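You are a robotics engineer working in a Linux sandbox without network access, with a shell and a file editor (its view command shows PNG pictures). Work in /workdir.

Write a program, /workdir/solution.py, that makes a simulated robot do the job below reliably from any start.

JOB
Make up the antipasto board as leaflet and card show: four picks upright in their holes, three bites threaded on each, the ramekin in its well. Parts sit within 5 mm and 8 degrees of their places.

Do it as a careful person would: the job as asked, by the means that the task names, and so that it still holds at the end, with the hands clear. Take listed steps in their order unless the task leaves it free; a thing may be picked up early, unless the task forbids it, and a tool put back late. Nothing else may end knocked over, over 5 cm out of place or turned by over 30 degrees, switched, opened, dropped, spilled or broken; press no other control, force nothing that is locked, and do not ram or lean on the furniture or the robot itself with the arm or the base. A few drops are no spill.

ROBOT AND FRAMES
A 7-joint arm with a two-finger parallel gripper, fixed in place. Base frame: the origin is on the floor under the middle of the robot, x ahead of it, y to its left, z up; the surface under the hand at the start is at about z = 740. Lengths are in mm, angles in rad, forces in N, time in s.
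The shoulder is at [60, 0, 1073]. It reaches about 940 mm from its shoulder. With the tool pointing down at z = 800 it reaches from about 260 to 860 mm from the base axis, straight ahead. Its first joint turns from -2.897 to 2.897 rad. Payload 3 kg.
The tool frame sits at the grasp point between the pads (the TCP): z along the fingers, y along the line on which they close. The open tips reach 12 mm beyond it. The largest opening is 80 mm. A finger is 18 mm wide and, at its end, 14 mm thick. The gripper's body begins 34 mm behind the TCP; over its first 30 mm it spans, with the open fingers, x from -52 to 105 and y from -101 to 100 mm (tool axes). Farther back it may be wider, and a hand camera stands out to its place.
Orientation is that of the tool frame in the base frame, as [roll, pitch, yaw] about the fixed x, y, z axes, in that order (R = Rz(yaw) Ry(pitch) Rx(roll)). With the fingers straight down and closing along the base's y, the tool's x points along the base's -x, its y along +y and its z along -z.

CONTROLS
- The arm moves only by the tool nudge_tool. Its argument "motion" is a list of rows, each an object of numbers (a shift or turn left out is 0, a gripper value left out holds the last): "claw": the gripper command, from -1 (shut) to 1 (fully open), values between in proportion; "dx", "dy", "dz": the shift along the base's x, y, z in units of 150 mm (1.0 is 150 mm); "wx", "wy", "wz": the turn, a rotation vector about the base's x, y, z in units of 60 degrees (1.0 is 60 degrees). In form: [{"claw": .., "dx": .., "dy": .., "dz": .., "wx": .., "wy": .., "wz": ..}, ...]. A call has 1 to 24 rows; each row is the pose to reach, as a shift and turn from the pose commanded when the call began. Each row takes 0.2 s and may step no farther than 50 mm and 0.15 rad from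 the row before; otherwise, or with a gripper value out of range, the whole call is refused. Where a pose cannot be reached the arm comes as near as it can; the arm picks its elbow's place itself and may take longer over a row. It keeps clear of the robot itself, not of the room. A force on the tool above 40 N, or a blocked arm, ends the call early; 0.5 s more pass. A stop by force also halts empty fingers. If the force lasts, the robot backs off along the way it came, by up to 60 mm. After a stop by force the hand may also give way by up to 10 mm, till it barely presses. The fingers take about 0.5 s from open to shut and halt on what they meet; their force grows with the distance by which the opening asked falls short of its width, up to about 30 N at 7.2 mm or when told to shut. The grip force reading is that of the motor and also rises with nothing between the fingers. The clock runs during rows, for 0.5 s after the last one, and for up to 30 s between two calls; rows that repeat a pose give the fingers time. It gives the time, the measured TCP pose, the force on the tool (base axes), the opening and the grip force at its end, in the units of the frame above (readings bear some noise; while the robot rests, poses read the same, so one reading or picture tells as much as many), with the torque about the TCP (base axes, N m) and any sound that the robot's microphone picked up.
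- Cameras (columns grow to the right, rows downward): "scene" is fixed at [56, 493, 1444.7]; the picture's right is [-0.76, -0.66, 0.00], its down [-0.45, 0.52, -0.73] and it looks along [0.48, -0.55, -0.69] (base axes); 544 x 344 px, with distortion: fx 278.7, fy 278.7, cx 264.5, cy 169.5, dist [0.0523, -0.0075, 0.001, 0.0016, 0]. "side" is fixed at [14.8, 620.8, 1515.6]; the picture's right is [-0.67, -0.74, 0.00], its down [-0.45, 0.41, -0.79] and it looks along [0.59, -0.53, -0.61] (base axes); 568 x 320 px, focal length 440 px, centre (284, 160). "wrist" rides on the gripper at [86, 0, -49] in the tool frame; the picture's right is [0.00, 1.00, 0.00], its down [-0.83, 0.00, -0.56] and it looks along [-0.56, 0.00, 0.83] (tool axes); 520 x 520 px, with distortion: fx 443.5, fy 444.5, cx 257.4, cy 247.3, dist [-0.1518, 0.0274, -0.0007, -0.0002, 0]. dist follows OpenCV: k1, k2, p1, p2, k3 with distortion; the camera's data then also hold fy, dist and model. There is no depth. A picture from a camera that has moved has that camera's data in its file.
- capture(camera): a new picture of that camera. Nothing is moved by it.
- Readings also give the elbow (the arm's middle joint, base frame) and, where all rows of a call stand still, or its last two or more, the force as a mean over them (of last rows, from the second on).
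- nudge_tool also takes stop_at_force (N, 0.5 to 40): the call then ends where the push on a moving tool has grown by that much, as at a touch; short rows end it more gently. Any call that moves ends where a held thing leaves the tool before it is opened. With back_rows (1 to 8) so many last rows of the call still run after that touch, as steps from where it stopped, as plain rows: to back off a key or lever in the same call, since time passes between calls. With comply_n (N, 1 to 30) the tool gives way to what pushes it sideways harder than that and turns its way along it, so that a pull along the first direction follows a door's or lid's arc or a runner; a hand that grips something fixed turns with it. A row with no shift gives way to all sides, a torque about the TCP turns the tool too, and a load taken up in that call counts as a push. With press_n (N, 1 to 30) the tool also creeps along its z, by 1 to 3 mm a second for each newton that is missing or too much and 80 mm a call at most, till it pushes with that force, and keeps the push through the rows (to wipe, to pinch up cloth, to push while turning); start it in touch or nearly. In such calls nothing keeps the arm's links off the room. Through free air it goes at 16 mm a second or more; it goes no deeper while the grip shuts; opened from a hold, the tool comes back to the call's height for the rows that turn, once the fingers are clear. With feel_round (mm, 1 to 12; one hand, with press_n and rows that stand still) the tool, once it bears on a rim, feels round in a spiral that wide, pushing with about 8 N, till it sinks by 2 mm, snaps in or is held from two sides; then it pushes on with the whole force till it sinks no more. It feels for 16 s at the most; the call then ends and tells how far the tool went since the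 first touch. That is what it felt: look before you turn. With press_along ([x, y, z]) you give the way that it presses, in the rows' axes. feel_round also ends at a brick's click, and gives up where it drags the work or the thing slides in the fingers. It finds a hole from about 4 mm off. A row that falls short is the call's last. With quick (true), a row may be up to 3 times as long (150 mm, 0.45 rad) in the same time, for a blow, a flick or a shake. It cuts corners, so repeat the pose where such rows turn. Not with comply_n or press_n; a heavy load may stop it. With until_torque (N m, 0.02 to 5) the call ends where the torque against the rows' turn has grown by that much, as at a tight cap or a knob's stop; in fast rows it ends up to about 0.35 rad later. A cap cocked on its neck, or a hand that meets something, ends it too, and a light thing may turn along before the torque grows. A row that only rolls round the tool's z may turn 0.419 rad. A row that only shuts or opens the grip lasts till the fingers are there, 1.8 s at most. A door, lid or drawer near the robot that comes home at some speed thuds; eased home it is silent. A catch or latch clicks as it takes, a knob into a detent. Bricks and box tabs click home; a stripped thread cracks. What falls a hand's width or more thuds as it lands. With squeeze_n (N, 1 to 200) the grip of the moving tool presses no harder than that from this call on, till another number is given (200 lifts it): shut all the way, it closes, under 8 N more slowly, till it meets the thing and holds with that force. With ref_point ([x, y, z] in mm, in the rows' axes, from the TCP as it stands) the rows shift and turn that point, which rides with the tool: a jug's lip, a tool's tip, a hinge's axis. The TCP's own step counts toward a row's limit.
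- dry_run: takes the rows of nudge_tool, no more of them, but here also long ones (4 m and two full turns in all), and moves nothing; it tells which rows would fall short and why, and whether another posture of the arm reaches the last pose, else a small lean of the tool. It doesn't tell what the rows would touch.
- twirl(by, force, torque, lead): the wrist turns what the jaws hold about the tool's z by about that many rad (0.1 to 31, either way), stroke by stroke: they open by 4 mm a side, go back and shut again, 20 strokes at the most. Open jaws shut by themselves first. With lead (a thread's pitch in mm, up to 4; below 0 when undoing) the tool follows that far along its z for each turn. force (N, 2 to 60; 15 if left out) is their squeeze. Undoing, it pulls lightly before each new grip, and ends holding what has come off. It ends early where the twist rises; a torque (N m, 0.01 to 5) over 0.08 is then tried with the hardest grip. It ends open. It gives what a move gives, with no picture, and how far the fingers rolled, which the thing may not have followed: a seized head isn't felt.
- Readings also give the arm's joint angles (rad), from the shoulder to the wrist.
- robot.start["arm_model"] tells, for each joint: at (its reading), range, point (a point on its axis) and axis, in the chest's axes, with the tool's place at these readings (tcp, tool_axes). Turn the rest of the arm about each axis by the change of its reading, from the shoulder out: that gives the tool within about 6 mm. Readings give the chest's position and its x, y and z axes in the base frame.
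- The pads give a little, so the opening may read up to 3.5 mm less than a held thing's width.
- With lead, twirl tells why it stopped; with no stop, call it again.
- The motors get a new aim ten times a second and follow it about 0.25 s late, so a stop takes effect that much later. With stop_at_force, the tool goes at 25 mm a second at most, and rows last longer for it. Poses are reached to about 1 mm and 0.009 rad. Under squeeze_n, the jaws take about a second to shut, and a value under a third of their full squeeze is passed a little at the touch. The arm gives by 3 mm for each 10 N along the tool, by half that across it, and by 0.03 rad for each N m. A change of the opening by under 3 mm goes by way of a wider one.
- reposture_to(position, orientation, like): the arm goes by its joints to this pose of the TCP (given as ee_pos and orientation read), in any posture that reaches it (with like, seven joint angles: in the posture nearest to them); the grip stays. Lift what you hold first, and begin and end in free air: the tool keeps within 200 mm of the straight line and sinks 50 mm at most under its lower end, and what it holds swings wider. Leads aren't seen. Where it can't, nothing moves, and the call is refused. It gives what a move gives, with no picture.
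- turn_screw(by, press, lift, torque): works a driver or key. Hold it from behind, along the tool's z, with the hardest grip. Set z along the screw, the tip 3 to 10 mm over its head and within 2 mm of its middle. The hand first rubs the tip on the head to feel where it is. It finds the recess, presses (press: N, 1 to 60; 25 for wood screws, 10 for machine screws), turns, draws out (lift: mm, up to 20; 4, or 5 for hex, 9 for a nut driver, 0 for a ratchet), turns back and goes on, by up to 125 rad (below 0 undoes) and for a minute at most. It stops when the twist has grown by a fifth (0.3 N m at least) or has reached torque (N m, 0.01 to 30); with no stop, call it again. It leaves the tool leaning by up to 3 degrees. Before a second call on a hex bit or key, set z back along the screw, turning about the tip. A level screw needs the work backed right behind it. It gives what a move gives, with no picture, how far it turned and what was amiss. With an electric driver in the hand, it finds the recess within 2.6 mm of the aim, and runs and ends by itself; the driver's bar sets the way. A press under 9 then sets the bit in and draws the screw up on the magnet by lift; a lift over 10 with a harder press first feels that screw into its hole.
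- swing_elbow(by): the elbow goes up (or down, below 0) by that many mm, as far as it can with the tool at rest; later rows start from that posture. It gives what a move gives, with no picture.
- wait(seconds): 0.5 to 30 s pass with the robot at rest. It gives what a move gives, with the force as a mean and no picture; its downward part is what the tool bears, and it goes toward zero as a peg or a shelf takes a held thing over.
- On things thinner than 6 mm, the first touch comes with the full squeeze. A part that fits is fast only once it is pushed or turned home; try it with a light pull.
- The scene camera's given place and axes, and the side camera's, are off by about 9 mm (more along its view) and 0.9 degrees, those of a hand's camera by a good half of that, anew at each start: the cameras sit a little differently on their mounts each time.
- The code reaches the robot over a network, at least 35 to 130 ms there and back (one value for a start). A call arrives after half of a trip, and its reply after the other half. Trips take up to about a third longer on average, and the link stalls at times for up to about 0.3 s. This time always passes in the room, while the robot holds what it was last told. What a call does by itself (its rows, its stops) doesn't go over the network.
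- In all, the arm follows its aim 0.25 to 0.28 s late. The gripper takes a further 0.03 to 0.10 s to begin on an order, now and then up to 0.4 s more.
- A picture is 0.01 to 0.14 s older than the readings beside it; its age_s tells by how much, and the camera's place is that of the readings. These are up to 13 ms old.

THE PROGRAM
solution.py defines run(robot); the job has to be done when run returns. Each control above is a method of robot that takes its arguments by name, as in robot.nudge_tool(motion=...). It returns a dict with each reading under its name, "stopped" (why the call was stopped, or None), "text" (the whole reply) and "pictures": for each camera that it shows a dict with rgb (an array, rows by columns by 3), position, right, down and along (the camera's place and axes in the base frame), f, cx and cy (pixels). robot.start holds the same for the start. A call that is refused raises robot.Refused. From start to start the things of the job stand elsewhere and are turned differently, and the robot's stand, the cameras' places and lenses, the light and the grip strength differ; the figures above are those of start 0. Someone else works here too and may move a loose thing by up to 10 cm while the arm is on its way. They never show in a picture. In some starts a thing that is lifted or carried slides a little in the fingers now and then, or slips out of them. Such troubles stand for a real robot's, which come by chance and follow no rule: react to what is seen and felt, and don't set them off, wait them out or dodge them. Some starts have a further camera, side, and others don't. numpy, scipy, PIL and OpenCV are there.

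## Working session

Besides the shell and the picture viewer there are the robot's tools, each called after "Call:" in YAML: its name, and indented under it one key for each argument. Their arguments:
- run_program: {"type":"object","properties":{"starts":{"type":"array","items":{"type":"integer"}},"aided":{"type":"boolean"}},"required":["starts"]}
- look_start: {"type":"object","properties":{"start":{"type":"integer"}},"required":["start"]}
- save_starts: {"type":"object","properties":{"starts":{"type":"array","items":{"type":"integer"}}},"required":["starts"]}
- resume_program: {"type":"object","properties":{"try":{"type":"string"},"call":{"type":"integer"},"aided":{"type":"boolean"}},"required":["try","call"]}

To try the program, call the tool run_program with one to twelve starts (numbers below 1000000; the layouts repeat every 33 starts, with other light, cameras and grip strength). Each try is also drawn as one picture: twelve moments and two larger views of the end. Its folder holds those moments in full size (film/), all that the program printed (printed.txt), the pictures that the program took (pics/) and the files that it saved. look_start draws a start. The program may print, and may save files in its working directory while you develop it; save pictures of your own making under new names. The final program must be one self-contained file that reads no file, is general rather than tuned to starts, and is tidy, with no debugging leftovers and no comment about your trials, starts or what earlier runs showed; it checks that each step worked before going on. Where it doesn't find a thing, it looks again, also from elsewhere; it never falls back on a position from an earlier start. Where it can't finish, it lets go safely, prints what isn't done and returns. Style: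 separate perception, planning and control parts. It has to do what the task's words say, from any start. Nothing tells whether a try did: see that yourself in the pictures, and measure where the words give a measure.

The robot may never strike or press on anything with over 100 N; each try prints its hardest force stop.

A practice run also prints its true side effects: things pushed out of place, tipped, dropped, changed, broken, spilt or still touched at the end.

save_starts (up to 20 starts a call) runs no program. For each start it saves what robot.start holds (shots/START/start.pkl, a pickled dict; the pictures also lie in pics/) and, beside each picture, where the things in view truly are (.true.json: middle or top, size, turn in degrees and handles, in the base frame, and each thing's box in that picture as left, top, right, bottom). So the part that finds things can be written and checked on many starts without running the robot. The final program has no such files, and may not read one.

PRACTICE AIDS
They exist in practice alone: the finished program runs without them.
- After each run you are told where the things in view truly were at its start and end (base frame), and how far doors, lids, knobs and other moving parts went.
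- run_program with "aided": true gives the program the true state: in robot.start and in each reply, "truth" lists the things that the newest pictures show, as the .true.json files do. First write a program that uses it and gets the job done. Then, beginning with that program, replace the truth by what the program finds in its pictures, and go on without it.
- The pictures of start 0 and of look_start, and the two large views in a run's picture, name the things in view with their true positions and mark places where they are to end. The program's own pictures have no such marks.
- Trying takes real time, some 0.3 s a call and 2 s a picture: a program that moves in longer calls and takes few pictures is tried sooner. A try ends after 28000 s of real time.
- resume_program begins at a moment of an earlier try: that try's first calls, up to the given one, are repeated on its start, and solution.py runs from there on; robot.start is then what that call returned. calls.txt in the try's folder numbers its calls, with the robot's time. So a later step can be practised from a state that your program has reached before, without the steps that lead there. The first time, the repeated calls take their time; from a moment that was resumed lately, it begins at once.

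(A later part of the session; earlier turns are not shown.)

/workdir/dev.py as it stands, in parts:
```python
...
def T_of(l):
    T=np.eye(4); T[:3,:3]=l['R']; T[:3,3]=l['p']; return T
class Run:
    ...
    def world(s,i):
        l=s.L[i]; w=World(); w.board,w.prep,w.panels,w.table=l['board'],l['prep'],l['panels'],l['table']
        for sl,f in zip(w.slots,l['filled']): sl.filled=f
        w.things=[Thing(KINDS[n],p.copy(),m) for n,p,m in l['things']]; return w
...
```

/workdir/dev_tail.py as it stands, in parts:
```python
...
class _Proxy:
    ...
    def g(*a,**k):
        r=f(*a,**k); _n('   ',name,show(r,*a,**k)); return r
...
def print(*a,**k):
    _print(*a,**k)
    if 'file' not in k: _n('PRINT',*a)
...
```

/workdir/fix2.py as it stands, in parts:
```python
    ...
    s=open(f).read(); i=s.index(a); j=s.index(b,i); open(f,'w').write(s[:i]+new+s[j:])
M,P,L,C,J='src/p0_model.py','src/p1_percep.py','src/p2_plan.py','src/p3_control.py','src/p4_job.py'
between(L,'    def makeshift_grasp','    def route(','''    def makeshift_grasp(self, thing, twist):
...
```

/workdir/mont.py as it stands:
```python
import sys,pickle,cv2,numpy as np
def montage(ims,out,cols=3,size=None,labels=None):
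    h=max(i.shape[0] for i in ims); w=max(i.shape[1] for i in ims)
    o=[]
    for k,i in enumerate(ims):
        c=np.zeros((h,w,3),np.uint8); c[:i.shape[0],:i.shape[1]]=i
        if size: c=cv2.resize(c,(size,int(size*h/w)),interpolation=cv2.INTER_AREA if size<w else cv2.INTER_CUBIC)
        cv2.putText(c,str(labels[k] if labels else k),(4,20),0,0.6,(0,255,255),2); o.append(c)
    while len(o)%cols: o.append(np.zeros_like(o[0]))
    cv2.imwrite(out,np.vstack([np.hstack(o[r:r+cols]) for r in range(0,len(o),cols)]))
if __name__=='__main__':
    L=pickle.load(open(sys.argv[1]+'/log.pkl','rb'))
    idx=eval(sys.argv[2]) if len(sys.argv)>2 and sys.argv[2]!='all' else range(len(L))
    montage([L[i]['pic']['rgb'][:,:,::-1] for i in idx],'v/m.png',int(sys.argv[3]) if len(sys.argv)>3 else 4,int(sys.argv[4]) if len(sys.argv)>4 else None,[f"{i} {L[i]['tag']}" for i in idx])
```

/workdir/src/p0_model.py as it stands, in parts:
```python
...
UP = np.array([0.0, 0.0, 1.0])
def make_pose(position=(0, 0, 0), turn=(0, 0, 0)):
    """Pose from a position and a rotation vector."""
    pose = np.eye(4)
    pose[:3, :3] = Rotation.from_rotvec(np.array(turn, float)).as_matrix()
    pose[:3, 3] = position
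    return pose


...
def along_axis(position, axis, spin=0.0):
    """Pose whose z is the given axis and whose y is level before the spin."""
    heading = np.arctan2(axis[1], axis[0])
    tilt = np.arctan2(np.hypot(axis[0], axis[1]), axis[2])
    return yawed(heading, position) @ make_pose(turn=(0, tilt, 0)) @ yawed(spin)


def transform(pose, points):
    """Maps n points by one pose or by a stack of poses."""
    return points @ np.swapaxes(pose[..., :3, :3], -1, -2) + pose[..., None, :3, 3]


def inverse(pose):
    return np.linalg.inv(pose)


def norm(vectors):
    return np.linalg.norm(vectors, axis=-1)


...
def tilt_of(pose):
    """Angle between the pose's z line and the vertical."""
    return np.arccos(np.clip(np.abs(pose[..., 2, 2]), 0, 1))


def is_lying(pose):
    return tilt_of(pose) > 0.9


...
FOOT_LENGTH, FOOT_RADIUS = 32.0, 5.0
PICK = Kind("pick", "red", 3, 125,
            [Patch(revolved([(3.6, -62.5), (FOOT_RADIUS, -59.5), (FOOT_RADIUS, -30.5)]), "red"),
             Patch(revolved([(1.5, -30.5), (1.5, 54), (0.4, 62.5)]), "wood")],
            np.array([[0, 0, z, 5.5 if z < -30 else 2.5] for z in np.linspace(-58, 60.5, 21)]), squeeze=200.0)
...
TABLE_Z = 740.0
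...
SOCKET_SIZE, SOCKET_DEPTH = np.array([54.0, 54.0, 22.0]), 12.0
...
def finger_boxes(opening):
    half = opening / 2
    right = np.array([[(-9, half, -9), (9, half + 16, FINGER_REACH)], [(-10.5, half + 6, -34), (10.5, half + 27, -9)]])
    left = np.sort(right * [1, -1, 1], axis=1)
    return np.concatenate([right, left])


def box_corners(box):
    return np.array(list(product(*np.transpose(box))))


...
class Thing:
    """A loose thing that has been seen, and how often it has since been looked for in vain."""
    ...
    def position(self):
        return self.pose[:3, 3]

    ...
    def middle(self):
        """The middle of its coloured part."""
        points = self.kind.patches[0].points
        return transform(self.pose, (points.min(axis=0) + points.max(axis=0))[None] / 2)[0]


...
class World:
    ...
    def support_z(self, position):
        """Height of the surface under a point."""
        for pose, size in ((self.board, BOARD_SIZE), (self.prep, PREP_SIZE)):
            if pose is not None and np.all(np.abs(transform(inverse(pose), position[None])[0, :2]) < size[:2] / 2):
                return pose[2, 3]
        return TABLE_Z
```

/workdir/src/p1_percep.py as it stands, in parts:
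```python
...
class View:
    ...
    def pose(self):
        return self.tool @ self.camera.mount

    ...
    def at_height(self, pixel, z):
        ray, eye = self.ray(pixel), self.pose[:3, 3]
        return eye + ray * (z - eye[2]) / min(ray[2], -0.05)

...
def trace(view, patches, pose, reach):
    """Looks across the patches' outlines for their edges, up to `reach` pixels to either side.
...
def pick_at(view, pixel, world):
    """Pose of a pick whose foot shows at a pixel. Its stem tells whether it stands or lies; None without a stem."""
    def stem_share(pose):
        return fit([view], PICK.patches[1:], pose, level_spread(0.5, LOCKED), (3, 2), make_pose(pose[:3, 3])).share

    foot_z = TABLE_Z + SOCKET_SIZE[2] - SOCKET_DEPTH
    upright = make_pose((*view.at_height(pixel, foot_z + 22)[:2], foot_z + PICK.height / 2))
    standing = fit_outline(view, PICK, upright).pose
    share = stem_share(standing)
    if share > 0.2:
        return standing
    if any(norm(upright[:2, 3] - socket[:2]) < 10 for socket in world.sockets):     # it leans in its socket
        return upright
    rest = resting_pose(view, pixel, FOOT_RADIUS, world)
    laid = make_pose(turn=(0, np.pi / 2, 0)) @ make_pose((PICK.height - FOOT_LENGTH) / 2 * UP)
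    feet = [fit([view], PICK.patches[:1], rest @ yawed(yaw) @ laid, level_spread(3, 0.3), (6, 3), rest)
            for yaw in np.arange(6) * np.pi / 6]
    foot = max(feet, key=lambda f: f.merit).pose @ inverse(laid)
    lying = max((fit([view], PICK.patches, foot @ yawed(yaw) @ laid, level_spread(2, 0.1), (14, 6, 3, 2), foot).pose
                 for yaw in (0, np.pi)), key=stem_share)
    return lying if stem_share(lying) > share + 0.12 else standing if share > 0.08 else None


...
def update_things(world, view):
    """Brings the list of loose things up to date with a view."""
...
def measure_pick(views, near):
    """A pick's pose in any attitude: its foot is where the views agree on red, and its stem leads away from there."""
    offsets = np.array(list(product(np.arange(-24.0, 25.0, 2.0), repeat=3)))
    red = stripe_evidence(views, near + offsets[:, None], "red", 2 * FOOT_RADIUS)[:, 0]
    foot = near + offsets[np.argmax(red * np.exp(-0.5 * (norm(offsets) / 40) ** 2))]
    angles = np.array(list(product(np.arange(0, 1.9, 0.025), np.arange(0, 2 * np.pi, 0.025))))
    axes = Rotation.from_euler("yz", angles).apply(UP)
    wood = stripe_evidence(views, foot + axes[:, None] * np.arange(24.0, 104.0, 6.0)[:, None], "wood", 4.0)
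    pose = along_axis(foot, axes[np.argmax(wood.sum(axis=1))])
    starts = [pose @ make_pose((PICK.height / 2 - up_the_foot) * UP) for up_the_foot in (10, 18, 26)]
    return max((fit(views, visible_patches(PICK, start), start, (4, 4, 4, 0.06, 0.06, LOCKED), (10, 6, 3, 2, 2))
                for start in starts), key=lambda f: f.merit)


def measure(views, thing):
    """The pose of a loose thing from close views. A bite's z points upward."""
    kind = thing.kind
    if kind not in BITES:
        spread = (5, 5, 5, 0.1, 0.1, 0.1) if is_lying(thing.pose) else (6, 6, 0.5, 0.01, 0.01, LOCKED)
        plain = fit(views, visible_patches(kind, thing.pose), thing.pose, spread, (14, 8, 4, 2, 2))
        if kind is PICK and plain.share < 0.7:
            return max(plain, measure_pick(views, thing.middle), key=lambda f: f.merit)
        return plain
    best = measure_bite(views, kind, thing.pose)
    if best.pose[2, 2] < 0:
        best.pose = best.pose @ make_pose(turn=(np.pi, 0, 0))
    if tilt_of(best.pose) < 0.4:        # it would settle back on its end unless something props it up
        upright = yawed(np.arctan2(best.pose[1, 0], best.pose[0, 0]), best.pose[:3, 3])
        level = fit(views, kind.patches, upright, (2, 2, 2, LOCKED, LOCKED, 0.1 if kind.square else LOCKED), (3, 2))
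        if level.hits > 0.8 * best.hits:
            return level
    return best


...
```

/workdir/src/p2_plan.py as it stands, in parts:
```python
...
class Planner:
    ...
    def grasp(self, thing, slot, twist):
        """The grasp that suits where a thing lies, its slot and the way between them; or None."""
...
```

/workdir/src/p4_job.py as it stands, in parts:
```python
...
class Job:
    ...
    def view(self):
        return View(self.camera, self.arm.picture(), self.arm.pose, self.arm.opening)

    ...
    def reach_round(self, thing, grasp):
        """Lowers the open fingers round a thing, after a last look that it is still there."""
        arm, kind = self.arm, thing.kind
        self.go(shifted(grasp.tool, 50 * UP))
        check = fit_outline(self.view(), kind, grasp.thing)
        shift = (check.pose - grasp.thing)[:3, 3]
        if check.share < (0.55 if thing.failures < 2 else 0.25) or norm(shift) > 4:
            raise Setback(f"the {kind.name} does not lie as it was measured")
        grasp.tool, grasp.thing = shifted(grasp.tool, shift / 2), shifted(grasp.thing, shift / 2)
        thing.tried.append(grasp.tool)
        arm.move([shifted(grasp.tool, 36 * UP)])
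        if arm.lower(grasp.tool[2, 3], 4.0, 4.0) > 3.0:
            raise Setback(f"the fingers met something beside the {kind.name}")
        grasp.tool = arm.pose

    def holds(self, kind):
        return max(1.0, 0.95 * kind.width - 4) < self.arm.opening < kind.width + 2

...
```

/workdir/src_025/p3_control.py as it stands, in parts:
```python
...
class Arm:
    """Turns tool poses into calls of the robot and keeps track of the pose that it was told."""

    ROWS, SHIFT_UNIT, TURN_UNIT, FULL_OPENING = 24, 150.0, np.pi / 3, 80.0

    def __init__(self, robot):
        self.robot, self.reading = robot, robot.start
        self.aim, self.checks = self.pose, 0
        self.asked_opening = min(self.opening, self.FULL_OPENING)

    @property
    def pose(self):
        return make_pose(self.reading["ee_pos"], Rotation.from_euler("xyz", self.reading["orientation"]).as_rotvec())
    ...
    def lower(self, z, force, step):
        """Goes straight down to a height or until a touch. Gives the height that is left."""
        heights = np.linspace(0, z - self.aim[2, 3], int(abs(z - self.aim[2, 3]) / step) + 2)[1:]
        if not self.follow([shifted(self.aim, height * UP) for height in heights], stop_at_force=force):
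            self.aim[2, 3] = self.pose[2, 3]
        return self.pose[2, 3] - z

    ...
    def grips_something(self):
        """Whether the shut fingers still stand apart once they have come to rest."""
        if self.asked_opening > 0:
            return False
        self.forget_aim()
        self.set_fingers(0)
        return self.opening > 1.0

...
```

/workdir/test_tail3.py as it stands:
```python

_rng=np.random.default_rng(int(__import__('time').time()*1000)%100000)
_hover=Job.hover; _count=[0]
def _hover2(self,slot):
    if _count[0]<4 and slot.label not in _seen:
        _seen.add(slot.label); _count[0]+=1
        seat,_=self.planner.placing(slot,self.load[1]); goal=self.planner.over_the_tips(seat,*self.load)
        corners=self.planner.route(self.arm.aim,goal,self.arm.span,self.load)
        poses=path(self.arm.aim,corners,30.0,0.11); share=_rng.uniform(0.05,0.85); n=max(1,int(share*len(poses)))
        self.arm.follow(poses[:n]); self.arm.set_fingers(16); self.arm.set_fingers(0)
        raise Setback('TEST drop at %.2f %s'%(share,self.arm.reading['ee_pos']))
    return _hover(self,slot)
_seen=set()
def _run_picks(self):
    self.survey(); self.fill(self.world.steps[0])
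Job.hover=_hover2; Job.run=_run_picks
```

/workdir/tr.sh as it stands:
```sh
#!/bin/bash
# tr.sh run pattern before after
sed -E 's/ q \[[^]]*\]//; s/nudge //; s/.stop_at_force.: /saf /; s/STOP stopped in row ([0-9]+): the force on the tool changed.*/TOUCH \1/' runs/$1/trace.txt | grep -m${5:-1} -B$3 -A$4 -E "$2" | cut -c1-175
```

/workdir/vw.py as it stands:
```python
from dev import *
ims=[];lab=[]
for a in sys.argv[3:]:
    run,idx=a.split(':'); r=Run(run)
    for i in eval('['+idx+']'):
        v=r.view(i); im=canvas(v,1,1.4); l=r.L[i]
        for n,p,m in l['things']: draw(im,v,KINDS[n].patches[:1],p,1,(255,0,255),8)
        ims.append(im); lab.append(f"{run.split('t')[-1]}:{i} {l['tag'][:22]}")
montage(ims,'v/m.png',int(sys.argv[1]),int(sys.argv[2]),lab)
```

```bash
cd /workdir && for s in 87 91 90 92 84; do echo == $s; python3 - $s <<'E'
import sys,re
from dev import *
run='026_start'+sys.argv[1]; r=Run(run)
L=open(f'runs/{run}/trace.txt').read().split('\n'); pics=[]
for l in L:
    m=re.match(r'\d+ pic (\d+) (\S+)',l)
    if m: pics.append(int(m[1]))
    m=re.match(r'\s+measure pick \[([-\d. ]+)\] tilt (\d+) share ([\d.]+)',l)
    if m:
        p=np.array(m[1].split(),float)
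        tr=min([t for i in pics[-2:] for t in r.L[i]['truth'] if 'pick' in t['name']],key=lambda t:norm(t['centre']-p),default=None)
        if int(m[2])>1 or float(m[3])<0.7: print(pics[-1],l.strip()[8:],'TRUE',tr and (tr['centre'],tr['tilt']))
    if l.startswith('PRINT') or ('reach_round d' in l and 'tilt 0 ' not in l): print('   ',l[:110].strip())
E
done
```

```text
== 87
    PRINT pick 1: TEST drop at 0.64 [579.8, 305.8, 968.6]
    PRINT pick 2: TEST drop at 0.34 [548.9, 450.3, 1007.5]
25 pick [528.6 427.7 770.3] tilt 90 share 0.90/274 TRUE ([529.0, 428.0, 769.0], 90)
27 pick [528.9 427.6 769.6] tilt 90 share 0.86/522 TRUE ([529.0, 428.0, 769.0], 90)
    fit reach_round d [-0.  -0.3  0. ] [528.9 427.4 769.6] tilt 90 share 0.79/135
    PRINT pick 3: TEST drop at 0.69 [598.1, 280.2, 1005.4]
39 pick [587.9 304.  812.5] tilt 0 share 0.28/152 TRUE ([579.0, 305.0, 834.0], 0)
    PRINT pick 3: could not make out how the pick lies
42 pick [544.4 293.3 777.1] tilt 90 share 0.62/271 TRUE ([544.0, 293.0, 777.0], 90)
44 pick [544.1 293.  777.6] tilt 90 share 0.56/482 TRUE ([544.0, 293.0, 777.0], 90)
    fit reach_round d [-0.3 -0.1  0. ] [543.8 292.9 777.6] tilt 90 share 0.70/182
    PRINT pick 4: the pick does not lie as it was measured
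    PRINT pick 4: it did not end in its place
63 pick [588.6 131.  812.8] tilt 1 share 0.33/193 TRUE ([596.0, 127.0, 834.0], 0)
    PRINT pick 4: could not make out how the pick lies
65 pick [589.8 129.7 812.5] tilt 0 share 0.31/182 TRUE ([596.0, 127.0, 834.0], 0)
    PRINT pick 4: could not make out how the pick lies
67 pick [589.5 129.8 812.7] tilt 0 share 0.32/185 TRUE ([596.0, 127.0, 834.0], 0)
    PRINT pick 4: could not make out how the pick lies
69 pick [589.4 129.6 812.8] tilt 0 share 0.30/186 TRUE ([596.0, 127.0, 834.0], 0)
    PRINT pick 4: could not make out how the pick lies
77 pick [595.6 127.7 834.8] tilt 0 share 0.50/209 TRUE ([596.0, 127.0, 834.0], 0)
    PRINT pick 4: the pick does not lie as it was measured
86 pick [595.8 127.4 834.8] tilt 0 share 0.55/204 TRUE ([596.0, 127.0, 834.0], 0)
    PRINT Not done: mozzarella on pick 1, salami on pick 2, mozzarella on pick 3, salami on pick 4, tomato on pick
== 91
    PRINT pick 1: TEST drop at 0.60 [668.3, 163.5, 964.4]
    PRINT pick 2: TEST drop at 0.15 [603.5, 429.7, 903.8]
    PRINT pick 3: TEST drop at 0.79 [691.7, 176.9, 996.0]
    PRINT pick 3: the pick is not where it was
46 pick [668.5 163.4 834.8] tilt 0 share 0.65/220 TRUE ([669.0, 163.0, 834.0], 0)
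    PRINT pick 3: the pick does not lie as it was measured
49 pick [685.  171.8 812.8] tilt 0 share 0.33/188 TRUE ([691.0, 174.0, 834.0], 0)
    PRINT pick 3: could not make out how the pick lies
52 pick [675.3 164.2 812.7] tilt 0 share 0.31/177 TRUE ([669.0, 163.0, 834.0], 0)
    PRINT pick 3: could not make out how the pick lies
54 pick [694.  190.4 812.6] tilt 0 share 0.21/191 TRUE ([691.0, 174.0, 834.0], 0)
    PRINT pick 3: could not make out how the pick lies
56 pick [675.3 162.6 812.7] tilt 0 share 0.30/180 TRUE ([669.0, 163.0, 834.0], 0)
    PRINT pick 3: could not make out how the pick lies
60 pick [725.8 154.4 797.9] tilt 62 share 0.27/258 TRUE ([691.0, 174.0, 834.0], 0)
62 pick [691.3 173.9 835.1] tilt 0 share 0.65/446 TRUE ([691.0, 174.0, 834.0], 0)
    PRINT pick 3: the fingers met something beside the pick
65 pick [691.5 173.9 835. ] tilt 0 share 0.64/209 TRUE ([691.0, 174.0, 834.0], 0)
73 pick [668.4 163.1 825.7] tilt 0 share 0.42/192 TRUE ([669.0, 163.0, 834.0], 0)
    PRINT pick 4: TEST drop at 0.43 [681.2, 175.7, 940.9]
    PRINT pick 4: the pick is not where it was
84 pick [683.2 169.7 812.7] tilt 0 share 0.27/177 TRUE ([681.0, 176.0, 834.0], 0)
    PRINT pick 4: could not make out how the pick lies
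86 pick [727.1 151.5 802.2] tilt 64 share 0.28/257 TRUE ([697.0, 141.0, 816.0], 0)
88 pick [680.6 175.6 835. ] tilt 0 share 0.64/425 TRUE ([681.0, 176.0, 834.0], 0)
    PRINT Not done: mozzarella on pick 1, salami on pick 2, mozzarella on pick 3, salami on pick 4, tomato on pick
== 90
    PRINT pick 1: TEST drop at 0.65 [456.0, 226.0, 1005.8]
    PRINT pick 2: TEST drop at 0.45 [506.6, 382.8, 1006.1]
30 pick [449.6 233.3 769. ] tilt 67 share 0.62/259 TRUE ([450.0, 233.0, 768.0], 67)
32 pick [449.3 233.6 769.4] tilt 66 share 0.60/502 TRUE ([450.0, 233.0, 768.0], 67)
    fit reach_round d [-0.  -0.2  0. ] [449.3 233.4 769.4] tilt 66 share 0.60/189
36 pick [491.4 361.8 759.5] tilt 77 share 0.91/261 TRUE ([491.0, 362.0, 759.0], 77)
38 pick [491.4 361.9 759.4] tilt 77 share 0.89/487 TRUE ([491.0, 362.0, 759.0], 77)
    fit reach_round d [0.5 0.4 0. ] [491.9 362.3 759.4] tilt 77 share 0.90/104
41 pick [288.5 408.  744.7] tilt 89 share 0.87/253 TRUE ([289.0, 408.0, 745.0], 90)
43 pick [289.  407.7 745.7] tilt 90 share 0.90/505 TRUE ([289.0, 408.0, 745.0], 90)
    fit reach_round d [-0.2  0.   0. ] [288.8 407.8 745.7] tilt 90 share 0.92/207
    PRINT pick 3: TEST drop at 0.11 [311.5, 443.0, 804.5]
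47 pick [390.8 354.7 745.6] tilt 90 share 0.90/267 TRUE ([391.0, 355.0, 745.0], 90)
49 pick [390.8 354.7 745.5] tilt 90 share 0.87/522 TRUE ([391.0, 355.0, 745.0], 90)
    fit reach_round d [ 0.3 -0.1  0. ] [391.2 354.6 745.5] tilt 90 share 0.91/209
    PRINT pick 3: the fingers shut to 1.0 mm, which is not a pick
52 pick [292.8 405.1 745.7] tilt 90 share 0.92/252 TRUE ([293.0, 405.0, 745.0], 90)
54 pick [292.7 404.9 745.6] tilt 90 share 0.89/474 TRUE ([293.0, 405.0, 745.0], 90)
    fit reach_round d [-0.1 -0.2  0. ] [292.6 404.7 745.6] tilt 90 share 0.93/206
62 pick [390.5 354.5 745.4] tilt 90 share 0.91/262 TRUE ([390.0, 355.0, 745.0], 90)
64 pick [390.4 354.6 745.5] tilt 90 share 0.87/515 TRUE ([390.0, 355.0, 745.0], 90)
    fit reach_round d [ 0.3 -0.1  0. ] [390.7 354.5 745.5] tilt 90 share 0.95/95
    PRINT pick 4: the fingers shut to 0.0 mm, which is not a pick
68 pick [390.2 354.8 745.6] tilt 90 share 0.85/261 TRUE ([390.0, 355.0, 745.0], 90)
70 pick [390.2 354.7 745.7] tilt 90 share 0.87/511 TRUE ([390.0, 355.0, 745.0], 90)
    fit reach_round d [ 0.1 -0.2  0. ] [390.4 354.5 745.7] tilt 90 share 0.89/208
    PRINT pick 4: it did not end in its place
    PRINT pick 4: the pick is not where it was
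81 pick [571.4 262.6 778. ] tilt 90 share 0.78/210 TRUE ([571.0, 263.0, 777.0], 90)
83 pick [571.1 262.8 777.5] tilt 90 share 0.77/465 TRUE ([571.0, 263.0, 777.0], 90)
    fit reach_round d [0.5 0.2 0. ] [571.5 263.  777.5] tilt 90 share 0.88/209
    PRINT Not done: mozzarella on pick 1, salami on pick 2, mozzarella on pick 3, salami on pick 4, tomato on pick
== 92
    PRINT pick 1: TEST drop at 0.57 [603.6, 244.3, 961.1]
    PRINT pick 2: TEST drop at 0.22 [502.0, 461.0, 1004.9]
    PRINT pick 3: TEST drop at 0.37 [591.3, 219.7, 922.0]
35 pick [421.  491.5 746. ] tilt 90 share 0.82/233 TRUE ([421.0, 492.0, 745.0], 90)
37 pick [420.9 491.7 745.8] tilt 90 share 0.87/482 TRUE ([421.0, 492.0, 745.0], 90)
    fit reach_round d [-0.1  0.4  0. ] [420.8 492.1 745.8] tilt 90 share 0.93/218
45 pick [591.5 219.5 834.4] tilt 0 share 0.67/224 TRUE ([591.0, 220.0, 834.0], 0)
    PRINT pick 4: the pick does not lie as it was measured
    PRINT pick 4: TEST drop at 0.30 [579.4, 212.4, 929.0]
54 pick [581.8 213.5 834.5] tilt 5 share 0.55/233 TRUE ([580.0, 212.0, 834.0], 0)
    fit reach_round d [-0.9  0.2  0. ] [580.9 213.8 834.5] tilt 5 share 0.18/106
    PRINT pick 4: the pick does not lie as it was measured
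57 pick [580.  206.2 834.2] tilt 9 share 0.52/190 TRUE ([580.0, 212.0, 834.0], 0)
59 pick [579.9 211.7 834.6] tilt 0 share 0.58/379 TRUE ([580.0, 212.0, 834.0], 0)
    PRINT pick 4: the pick does not lie as it was measured
62 pick [579.9 211.9 834.4] tilt 0 share 0.63/192 TRUE ([580.0, 212.0, 834.0], 0)
    PRINT Not done: mozzarella on pick 1, salami on pick 2, mozzarella on pick 3, salami on pick 4, tomato on pick
== 84
    PRINT pick 1: TEST drop at 0.51 [497.8, 284.2, 950.3]
    PRINT pick 2: TEST drop at 0.54 [538.2, 361.6, 1007.2]
31 pick [568.3 331.3 745.8] tilt 90 share 0.88/246 TRUE ([568.0, 331.0, 745.0], 90)
33 pick [568.3 331.3 746. ] tilt 90 share 0.84/458 TRUE ([568.0, 331.0, 745.0], 90)
    PRINT pick 3: found no grasp for the pick
    PRINT pick 3: TEST drop at 0.70 [521.3, 285.6, 1005.9]
40 pick [510.5 360.3 753. ] tilt 84 share 0.90/260 TRUE ([509.0, 359.0, 755.0], 80)
42 pick [508.7 359.2 756.3] tilt 80 share 0.84/516 TRUE ([509.0, 359.0, 755.0], 80)
    fit reach_round d [0.2 0.6 0. ] [508.9 359.8 756.3] tilt 80 share 0.92/208
49 pick [568.4 331.3 745.5] tilt 90 share 0.90/260 TRUE ([568.0, 331.0, 745.0], 90)
51 pick [568.4 331.1 745.9] tilt 90 share 0.87/508 TRUE ([568.0, 331.0, 745.0], 90)
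    PRINT pick 4: found no grasp for the pick
    PRINT pick 4: the pick is not where it was
55 pick [568.2 331.2 745.4] tilt 90 share 0.90/260 TRUE ([568.0, 331.0, 745.0], 90)
57 pick [568.4 331.1 745.7] tilt 90 share 0.86/507 TRUE ([568.0, 331.0, 745.0], 90)
    PRINT pick 4: found no grasp for the pick
59 pick [568.6 331.  745.5] tilt 90 share 0.91/228 TRUE ([568.0, 331.0, 745.0], 90)
61 pick [568.4 331.2 745.2] tilt 90 share 0.84/467 TRUE ([568.0, 331.0, 745.0], 90)
    PRINT pick 4: found no grasp for the pick
64 pick [568.8 330.9 746.4] tilt 90 share 0.89/260 TRUE ([568.0, 331.0, 745.0], 90)
66 pick [568.5 331.1 745.8] tilt 90 share 0.83/502 TRUE ([568.0, 331.0, 745.0], 90)
    PRINT pick 4: found no grasp for the pick
74 pick [568.3 331.9 744.7] tilt 89 share 0.89/249 TRUE ([568.0, 331.0, 745.0], 90)
76 pick [568.4 331.2 745.9] tilt 90 share 0.82/500 TRUE ([568.0, 331.0, 745.0], 90)
    PRINT pick 4: found no grasp for the pick
84 pick [568.3 330.9 746. ] tilt 89 share 0.90/252 TRUE ([568.0, 331.0, 745.0], 90)
86 pick [568.4 331.  745.8] tilt 90 share 0.87/485 TRUE ([568.0, 331.0, 745.0], 90)
    PRINT pick 4: found no grasp for the pick
94 pick [568.5 331.6 745.1] tilt 89 share 0.91/250 TRUE ([568.0, 331.0, 745.0], 90)
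96 pick [568.4 331.2 745.7] tilt 90 share 0.85/498 TRUE ([568.0, 331.0, 745.0], 90)
    PRINT pick 4: found no grasp for the pick
104 pick [568.3 331.  745.6] tilt 90 share 0.88/250 TRUE ([568.0, 331.0, 745.0], 90)
106 pick [568.3 331.1 745.6] tilt 90 share 0.86/493 TRUE ([568.0, 331.0, 745.0], 90)
    PRINT pick 4: found no grasp for the pick
114 pick [568.5 330.7 746.7] tilt 89 share 0.91/251 TRUE ([568.0, 331.0, 745.0], 90)
116 pick [568.7 331.1 745.9] tilt 90 share 0.85/488 TRUE ([568.0, 331.0, 745.0], 90)
    PRINT pick 4: found no grasp for the pick
124 pick [568.4 330.8 746.2] tilt 89 share 0.91/251 TRUE ([568.0, 331.0, 745.0], 90)
126 pick [568.6 331.  745.8] tilt 90 share 0.85/486 TRUE ([568.0, 331.0, 745.0], 90)
    PRINT pick 4: found no grasp for the pick
    PRINT Giving up: too many setbacks in one step
    PRINT Not done: pick 4, mozzarella on pick 1, salami on pick 2, mozzarella on pick 3, salami on pick 4, tomato
```

```bash
cd /workdir && python3 vw.py 4 390 026_start84:48,49,50,51 026_start87:38,39,62,63 026_start91:48,49,51,52; ./tr.sh 026_start90 "which is not a pick" 7 1 2 | cut -c1-200
```

```text
    measure pick [390.8 354.7 745.5] tilt 90 share 0.87/522
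174 t405 19  go<reach_round<pick_up<_run_picks [401.2, 313.5, 804.2] op 16.1 F [0.5, 0.5, -0.4]  
175 pic 50 reach_round<pick_up<_run_picks 
    fit reach_round d [ 0.3 -0.1  0. ] [391.2 354.6 745.5] tilt 90 share 0.91/209
176 t406 2  reach_round<pick_up<_run_picks [400.1, 314.5, 790.8] op 16.1 F [-0.7, 0.5, 0.1]  
177 t409 9 {saf 4.0} reach_round<pick_up<_run_picks [401.0, 314.1, 756.6] op 16.1 F [-0.7, -0.1, 0.5]  
178 t410 2 {'squeeze_n': 200.0} pick_up<_run_picks [401.0, 314.0, 756.7] op 1.0 F [0.7, 0.3, 0.7]  
PRINT pick 3: the fingers shut to 1.0 mm, which is not a pick
179 t411 2  free_hand<_run_picks [400.9, 314.0, 756.7] op 14.2 F [0.3, 0.5, -0.5]  
--
222 t514 swing 0 {'by': 150} pick_up<_run_picks [432.6, 363.3, 886.8] op 15.4 F [0.4, -0.2, 0.0]  
223 t520 22  go<reach_round<pick_up<_run_picks [403.3, 320.6, 807.3] op 15.4 F [0.1, -0.4, 0.4]  
224 pic 65 reach_round<pick_up<_run_picks 
    fit reach_round d [ 0.3 -0.1  0. ] [390.7 354.5 745.5] tilt 90 share 0.95/95
225 t521 2  reach_round<pick_up<_run_picks [402.7, 321.5, 794.7] op 15.4 F [0.3, -0.3, 0.4]  
226 t523 9 {saf 4.0} reach_round<pick_up<_run_picks [403.4, 319.7, 758.1] op 15.4 F [-0.7, 0.5, -0.2]  
227 t524 2 {'squeeze_n': 200.0} pick_up<_run_picks [403.6, 319.8, 759.0] op 0.0 F [-0.1, -0.4, -0.6]  
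PRINT pick 4: the fingers shut to 0.0 mm, which is not a pick
228 t526 2  free_hand<_run_picks [403.6, 319.8, 759.0] op 13.0 F [-0.4, 0.5, -0.4]  
```

View /workdir/v/m.png

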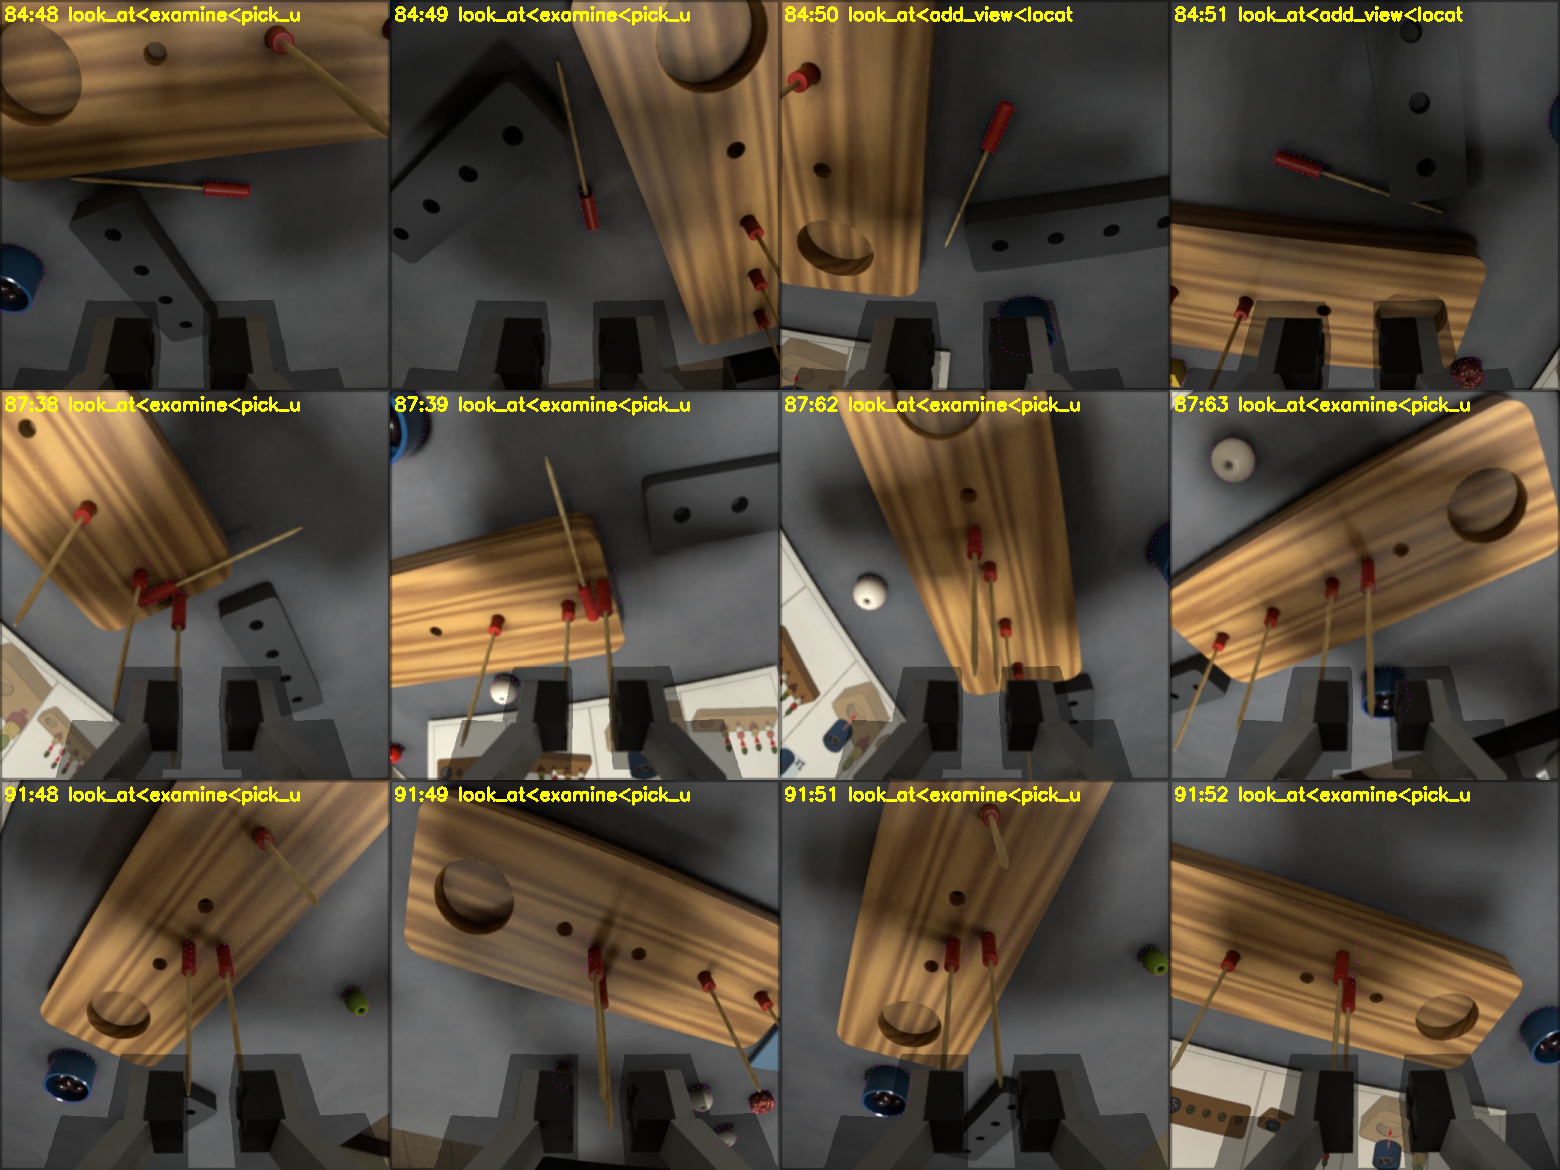

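```bash
cd /workdir && python3 - <<'E'
import sys,re,glob
from dev import *
for f in sorted(glob.glob('runs/026_*'))+['runs/013_start5']:
    run=f[5:]; r=Run(run); L=open(f+'/trace.txt').read().split('\n'); pic=None
    for i,l in enumerate(L):
        m=re.match(r'\d+ pic (\d+) reach_round',l)
        if m: pic=int(m[1])
        m=re.match(r"\d+ t\d+ nudge 2 \{'squeeze_n': 200.0\} \S+ \[([-\d., ]+)\] op ([\d.]+) F (\[.*?\])",l)
        if m and r.L[pic]['thing'][1]=='pick' and tilt_of(r.L[pic]['thing'][2])>0.9:
            T=T_of(r.L[pic]); T[:3,3]=eval(m[1]); P=r.L[pic]['thing'][2]
            tips=np.concatenate([box_corners(b) for b in finger_boxes(3)]); low=transform(T,tips)[:,2].min()
            h=inverse(T)@P; s=-h[0,3]/h[0,2] if abs(h[0,2])>.1 else 0
            grip=(P@np.array([0,0,36.5,1]))[:3]
            print(run[9:],'tilt %.0f roll %.0f'%(np.degrees(tilt_of(T)),np.degrees(np.arcsin(T[2,1]))),'lowest %.1f'%low,'stem z %.1f'%grip[2],'diff %.1f'%(grip[2]-low),'op',m[2],m[3],'TOUCH' in L[i-1] or 'STOP' in L[i-1])
E
```

```text
84 tilt 40 roll -0 lowest 752.4 stem z 762.7 diff 10.3 op 2.1 [0.4, -0.2, 0.8] False
86 tilt 40 roll 0 lowest 742.1 stem z 745.3 diff 3.2 op 1.5 [0.5, 0.2, -0.5] False
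86 tilt 40 roll -0 lowest 763.6 stem z 777.7 diff 14.1 op 1.9 [0.3, 0.2, 0.6] False
86 tilt 40 roll -0 lowest 764.6 stem z 777.6 diff 13.0 op 2.1 [0.2, -0.5, 0.4] False
87 tilt 0 roll 0 lowest 765.0 stem z 769.7 diff 4.7 op 1.4 [-0.1, 0.4, 0.7] False
87 tilt 41 roll 0 lowest 772.3 stem z 777.3 diff 5.0 op 1.4 [-0.1, 0.0, 0.3] False
88 tilt 29 roll 0 lowest 780.8 stem z 794.0 diff 13.2 op 2.2 [-0.1, -0.3, -0.6] False
89 tilt 33 roll 15 lowest 764.4 stem z 778.2 diff 13.7 op 1.8 [-1.2, -0.3, 0.3] False
90 tilt 18 roll -7 lowest 747.9 stem z 784.0 diff 36.1 op 2.0 [-0.4, -0.2, -0.2] False
90 tilt 27 roll -0 lowest 749.7 stem z 767.9 diff 18.2 op 2.0 [-0.2, 0.0, -0.5] False
90 tilt 30 roll 0 lowest 741.1 stem z 745.9 diff 4.8 op 1.6 [0.8, -0.4, 0.0] False
90 tilt 30 roll -0 lowest 741.8 stem z 745.6 diff 3.8 op 1.0 [0.7, 0.3, 0.7] False
90 tilt 30 roll -0 lowest 740.2 stem z 745.8 diff 5.6 op 1.7 [-0.8, 0.0, 1.6] False
90 tilt 15 roll 15 lowest 742.9 stem z 745.5 diff 2.6 op 0.0 [-0.1, -0.4, -0.6] False
90 tilt 30 roll 0 lowest 740.2 stem z 745.9 diff 5.6 op 1.6 [0.3, -0.3, -0.1] False
90 tilt 40 roll 0 lowest 764.5 stem z 777.7 diff 13.2 op 1.7 [0.4, -0.1, 0.9] False
92 tilt 30 roll -0 lowest 741.3 stem z 745.9 diff 4.6 op 1.7 [0.3, 0.2, 0.0] False
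5 tilt 8 roll -8 lowest 742.1 stem z 745.8 diff 3.7 op 1.5 [-1.1, 0.1, 0.3] False
5 tilt 0 roll 0 lowest 741.4 stem z 745.1 diff 3.7 op 1.8 [-0.3, 0.6, -0.1] False
```

```bash
cd /workdir && grep -ho "op [01]\.[0-9] " runs/02[456]_*/trace.txt runs/01[579]_*/trace.txt | sort | uniq -c | tr '\n' ';'; python3 - <<'E'
def sub(p,old,new):
    s=open(p).read(); assert s.count(old)==1,(p,old,s.count(old)); open(p,'w').write(s.replace(old,new))
sub('src/p3_control.py','''    ROWS, SHIFT_UNIT, TURN_UNIT, FULL_OPENING = 24, 150.0, np.pi / 3, 80.0
''','''    ROWS, SHIFT_UNIT, TURN_UNIT = 24, 150.0, np.pi / 3
    FULL_OPENING, EMPTY_OPENING = 80.0, 0.7     # shut fingers that read less than the latter hold nothing
''')
sub('src/p3_control.py','return self.opening > 1.0','return self.opening > self.EMPTY_OPENING')
sub('src/p4_job.py','return max(1.0, 0.95 * kind.width - 4) <','return max(Arm.EMPTY_OPENING, 0.95 * kind.width - 4) <')
sub('src/p4_job.py','''        if arm.lower(grasp.tool[2, 3], 4.0, 4.0) > 3.0:
''','''        graze = 0.8 if kind is PICK and is_lying(grasp.thing) else 0.0      # its stem is barely over the surface
        if arm.lower(grasp.tool[2, 3] - graze, 4.0, 4.0) > 3.0 + graze:
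''')
sub('src/p1_percep.py','''    foot_z = TABLE_Z + SOCKET_SIZE[2] - SOCKET_DEPTH
    upright''','''    on_board = world.support_z(view.at_height(pixel, world.board[2, 3] + FOOT_LENGTH / 2))
    foot_z = max(on_board, TABLE_Z + SOCKET_SIZE[2] - SOCKET_DEPTH)
    upright''')
sub('src/p1_percep.py','''    pose = along_axis(foot, axes[np.argmax(wood.sum(axis=1))])
    starts = [pose @ make_pose((PICK.height / 2 - up_the_foot) * UP) for up_the_foot in (10, 18, 26)]
''','''    starts = [along_axis(foot + (PICK.height / 2 - up_the_foot) * axis, axis)
              for axis, up_the_foot in product((UP, axes[np.argmax(wood.sum(axis=1))]), (10, 18, 26))]
''')
E
cat > t_pick2.py <<'E'
from dev import *
import re,os
def cases(run):
    L=open(f'runs/{run}/trace.txt').read().split('\n'); pics=[]; seen=set()
    for l in L:
        m=re.match(r'\d+ pic (\d+) (\S+)',l)
        if m: pics.append((int(m[1]),m[2]))
        m=re.match(r'\s+measure pick .*tilt (\d+) share ([\d.]+)',l)
        if m and 'examine' in pics[-1][1]: yield [p[0] for p in pics[-2:]],int(m[1]),float(m[2])
for run in sys.argv[1:]:
    r=Run(run)
    for idx,tilt,share in cases(run):
        if tilt<=3 and share>=0.72: continue
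        w=r.world(idx[0]); views=[r.view(i) for i in idx]
        w.sockets=[np.array(t['centre']) for t in r.truth0 if 'pick' in t['name']]
        aim=Thing(PICK,r.L[idx[-1]]['thing'][2].copy())
        for v in views: update_things(w,v)
        c=[t for t in w.things if t.kind is PICK]
        if not c: print(run,idx,'none'); continue
        th=min(c,key=lambda t:norm(t.middle[:2]-aim.middle[:2])); g=measure(views,th)
        tr=min([t for i in idx for t in r.L[i]['truth'] if 'pick' in t['name']],key=lambda t:norm(t['centre']-g.pose[:3,3]),default=None)
        print(run[9:],idx,'old',tilt,share,'| spot',th.position.round(),th.missed,'new tilt %.1f share %.2f/%d'%(np.degrees(tilt_of(g.pose)),g.share,g.tried),'err',tr and np.round(g.pose[:3,3]-tr['centre'],1),'true',tr and (tr['centre'][2],tr['tilt']))
E
python3 t_pick2.py 026_start87 026_start91 026_start92 026_start88 026_start89 026_start90 026_start86 025_start89
```

```text
     80 op 0.0 ;     34 op 0.1 ;     12 op 0.2 ;      1 op 0.3 ;      1 op 1.0 ;      1 op 1.1 ;     14 op 1.4 ;      4 op 1.5 ;      9 op 1.6 ;     19 op 1.7 ;     21 op 1.8 ;     78 op 1.9 ;87 [24, 25] old 90 0.9 | spot [539. 422. 745.] 0 new tilt 90.0 share 0.90/274 err [-0.4 -0.3  1.3] true (769.0, 90)
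87 [38, 39] old 0 0.28 | spot [544. 294. 777.] 1 new tilt 89.9 share 0.59/261 err [-0.4  0.1  0.7] true (777.0, 90)
87 [41, 42] old 90 0.62 | spot [579. 305. 834.] 0 new tilt 0.3 share 0.75/230 err [0.6 0.6 0.4] true (834.0, 0)
87 [62, 63] old 1 0.33 | spot [601. 124. 834.] 0 new tilt 0.0 share 0.48/227 err [-0.4  0.2  0.9] true (834.0, 0)
87 [64, 65] old 0 0.31 | spot [601. 125. 834.] 0 new tilt 0.1 share 0.46/174 err [-0.5  0.2  0.5] true (834.0, 0)
87 [66, 67] old 0 0.32 | spot [601. 125. 834.] 0 new tilt 0.2 share 0.47/175 err [-0.4  0.3  0.6] true (834.0, 0)
87 [68, 69] old 0 0.3 | spot [601. 125. 834.] 0 new tilt 0.1 share 0.45/172 err [-0.5  0.1  1.3] true (834.0, 0)
87 [76, 77] old 0 0.5 | spot [596. 122. 834.] 0 new tilt 0.2 share 0.50/209 err [-0.4  0.7  0.8] true (834.0, 0)
87 [85, 86] old 0 0.55 | spot [596. 122. 834.] 0 new tilt 0.2 share 0.56/204 err [-0.2  0.4  0.9] true (834.0, 0)
91 [38, 39] old 0 0.71 | spot [602. 431. 812.] 0 new tilt 0.1 share 0.71/189 err [  0.4   0.6 -12.9] true (826.0, 0)
91 [45, 46] old 0 0.65 | spot [674. 161. 834.] 0 new tilt 0.0 share 0.65/220 err [-0.5  0.4  0.9] true (834.0, 0)
91 [48, 49] old 0 0.33 | spot [697. 176. 834.] 0 new tilt 0.1 share 0.56/211 err [ 0.1 -0.   0.7] true (834.0, 0)
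91 [51, 52] old 0 0.31 | spot [663. 162. 834.] 0 new tilt 0.1 share 0.58/197 err [-0.3  0.2  0.8] true (834.0, 0)
91 [53, 54] old 0 0.21 | spot [691. 174. 834.] 0 new tilt 0.2 share 0.53/212 err [ 0.  -0.   1.2] true (834.0, 0)
91 [55, 56] old 0 0.3 | spot [685. 174. 834.] 0 new tilt 0.1 share 0.54/174 err [ 0.1 -0.1  0.6] true (834.0, 0)
91 [59, 60] old 62 0.27 | spot [691. 174. 834.] 0 new tilt 0.1 share 0.54/226 err [ 0.1 -0.1  1.2] true (834.0, 0)
91 [64, 65] old 0 0.64 | spot [692. 174. 834.] 0 new tilt 0.1 share 0.64/209 err [ 0.5 -0.1  0.8] true (834.0, 0)
91 [72, 73] old 0 0.42 | spot [664. 166. 834.] 0 new tilt 0.1 share 0.47/199 err [-0.6  0.1  1. ] true (834.0, 0)
91 [83, 84] old 0 0.27 | spot [678. 181. 834.] 0 new tilt 0.1 share 0.53/197 err [-0.8 -0.4  1.3] true (834.0, 0)
91 [85, 86] old 64 0.28 | spot [677. 171. 834.] 0 new tilt 0.0 share 0.53/220 err [-0.5 -0.4  0.9] true (834.0, 0)
92 [34, 35] old 90 0.82 | spot [420. 492. 745.] 0 new tilt 89.7 share 0.82/233 err [ 0.  -0.5  1. ] true (745.0, 90)
92 [44, 45] old 0 0.67 | spot [591. 220. 834.] 0 new tilt 0.2 share 0.67/224 err [ 0.5 -0.6  0.5] true (834.0, 0)
92 [53, 54] old 5 0.55 | spot [580. 211. 834.] 0 new tilt 0.0 share 0.65/227 err [-0.2 -0.4  0.7] true (834.0, 0)
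92 [56, 57] old 9 0.52 | spot [580. 211. 834.] 0 new tilt 0.0 share 0.64/188 err [-0.1 -0.2  0.5] true (834.0, 0)
92 [61, 62] old 0 0.63 | spot [583. 211. 834.] 0 new tilt 0.1 share 0.63/193 err [-0.1 -0.1  0.2] true (834.0, 0)
88 [30, 31] old 0 0.58 | spot [527. 342. 834.] 0 new tilt 0.1 share 0.59/202 err [0.4 0.6 1.1] true (834.0, 0)
88 [38, 39] old 69 0.67 | spot [556. 408. 777.] 0 new tilt 69.4 share 0.67/203 err [-0.3  0.3  1.2] true (780.0, 69)
88 [57, 58] old 67 0.3 | spot [548. 319. 834.] 0 new tilt 0.2 share 0.57/203 err [-0.3  0.6  1.1] true (834.0, 0)
89 [34, 35] old 89 0.87 | spot [558. 172. 777.] 0 new tilt 89.2 share 0.87/257 err [ 0.4 -0.4  1.5] true (777.0, 90)
89 [39, 40] old 89 0.79 | spot [556. 168. 777.] 0 new tilt 89.5 share 0.79/258 err [-0.   0.   1.6] true (777.0, 90)
90 [29, 30] old 67 0.62 | spot [459. 229. 745.] 0 new tilt 67.2 share 0.62/259 err [-0.4  0.3  1. ] true (768.0, 67)
90 [35, 36] old 77 0.91 | spot [493. 367. 745.] 0 new tilt 76.6 share 0.91/261 err [ 0.4 -0.2  0.5] true (759.0, 77)
90 [40, 41] old 89 0.87 | spot [288. 408. 745.] 0 new tilt 88.7 share 0.87/253 err [-0.5  0.  -0.3] true (745.0, 90)
90 [46, 47] old 90 0.9 | spot [391. 355. 745.] 0 new tilt 89.9 share 0.90/267 err [-0.2 -0.3  0.6] true (745.0, 90)
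90 [51, 52] old 90 0.92 | spot [292. 405. 745.] 0 new tilt 89.8 share 0.92/252 err [-0.2  0.1  0.7] true (745.0, 90)
90 [61, 62] old 90 0.91 | spot [391. 352. 745.] 0 new tilt 90.0 share 0.91/262 err [ 0.5 -0.5  0.4] true (745.0, 90)
90 [67, 68] old 90 0.85 | spot [391. 349. 745.] 0 new tilt 89.7 share 0.85/261 err [ 0.2 -0.2  0.6] true (745.0, 90)
90 [80, 81] old 90 0.78 | spot [571. 263. 777.] 0 new tilt 89.7 share 0.78/210 err [ 0.4 -0.4  1. ] true (777.0, 90)
86 [29, 30] old 89 0.93 | spot [307. 635. 745.] 0 new tilt 89.2 share 0.93/252 err [ 0.4 -0.2 -0.5] true (745.0, 90)
86 [45, 46] old 89 0.79 | spot [319. 523. 777.] 0 new tilt 89.4 share 0.79/248 err [-0.1 -0.2  1.2] true (777.0, 90)
86 [52, 53] old 89 0.8 | spot [322. 521. 777.] 0 new tilt 89.2 share 0.80/243 err [-0.   0.2  1.5] true (777.0, 90)
89 [32, 33] old 0 0.13 | spot [569. 446. 812.] 0 new tilt 11.0 share 0.87/159 err [0.5 0.2 1.8] true (812.0, 11)
89 [34, 35] old 82 0.34 | spot [567. 448. 812.] 0 new tilt 11.0 share 0.92/219 err [ 0.3 -0.2  1.2] true (812.0, 11)
89 [38, 39] old 6 0.45 | spot [570. 447. 812.] 0 new tilt 11.0 share 0.91/182 err [0.4 0.1 1.1] true (812.0, 11)
89 [46, 47] old 86 0.31 | spot [568. 448. 812.] 0 new tilt 12.8 share 0.90/168 err [0.4 0.  0.3] true (812.0, 13)
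89 [53, 54] old 84 0.32 | spot [567. 447. 812.] 0 new tilt 12.8 share 0.90/164 err [0.1 0.  0.4] true (812.0, 13)
89 [60, 61] old 83 0.33 | spot [567. 447. 812.] 0 new tilt 12.8 share 0.88/163 err [0.  0.  0.3] true (812.0, 13)
89 [68, 69] old 85 0.29 | spot [567. 449. 812.] 0 new tilt 12.9 share 0.90/145 err [ 0.4 -0.   0.7] true (812.0, 13)
89 [76, 77] old 81 0.32 | spot [566. 450. 812.] 0 new tilt 12.8 share 0.89/170 err [0.3 0.1 0.4] true (812.0, 13)
89 [78, 79] old 3 0.41 | spot [567. 447. 812.] 0 new tilt 12.7 share 0.91/193 err [0.2 0.6 0.4] true (812.0, 13)
89 [81, 82] old 1 0.49 | spot [569. 450. 812.] 0 new tilt 12.7 share 0.89/186 err [0.  0.5 0.2] true (812.0, 13)
89 [84, 85] old 6 0.45 | spot [570. 447. 812.] 0 new tilt 12.8 share 0.90/182 err [0.3 0.1 0.7] true (812.0, 13)
89 [92, 93] old 83 0.33 | spot [567. 449. 812.] 0 new tilt 12.7 share 0.90/168 err [0.4 0.3 0.2] true (812.0, 13)
89 [99, 100] old 86 0.34 | spot [567. 447. 812.] 0 new tilt 12.9 share 0.90/180 err [-0.1  0.1  0.7] true (812.0, 13)
89 [106, 107] old 84 0.22 | spot [567. 448. 812.] 0 new tilt 12.7 share 0.91/208 err [0.2 0.2 0.5] true (812.0, 13)
```

```bash
cd /workdir && sed -i 's/if kind is PICK and plain.share < 0.7:/if kind is PICK and plain.share < 0.8:/' src/p1_percep.py && python3 t_pick2.py 026_start91 | head -2 && cat src/p*.py test_tail3.py dev_tail.py > solution.py && python3 -m py_compile solution.py
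```

```text
91 [38, 39] old 0 0.71 | spot [602. 431. 812.] 0 new tilt 0.1 share 0.88/213 err [0.3 0.6 1.2] true (826.0, 0)
91 [45, 46] old 0 0.65 | spot [674. 161. 834.] 0 new tilt 0.0 share 0.65/220 err [-0.5  0.4  0.9] true (834.0, 0)
```

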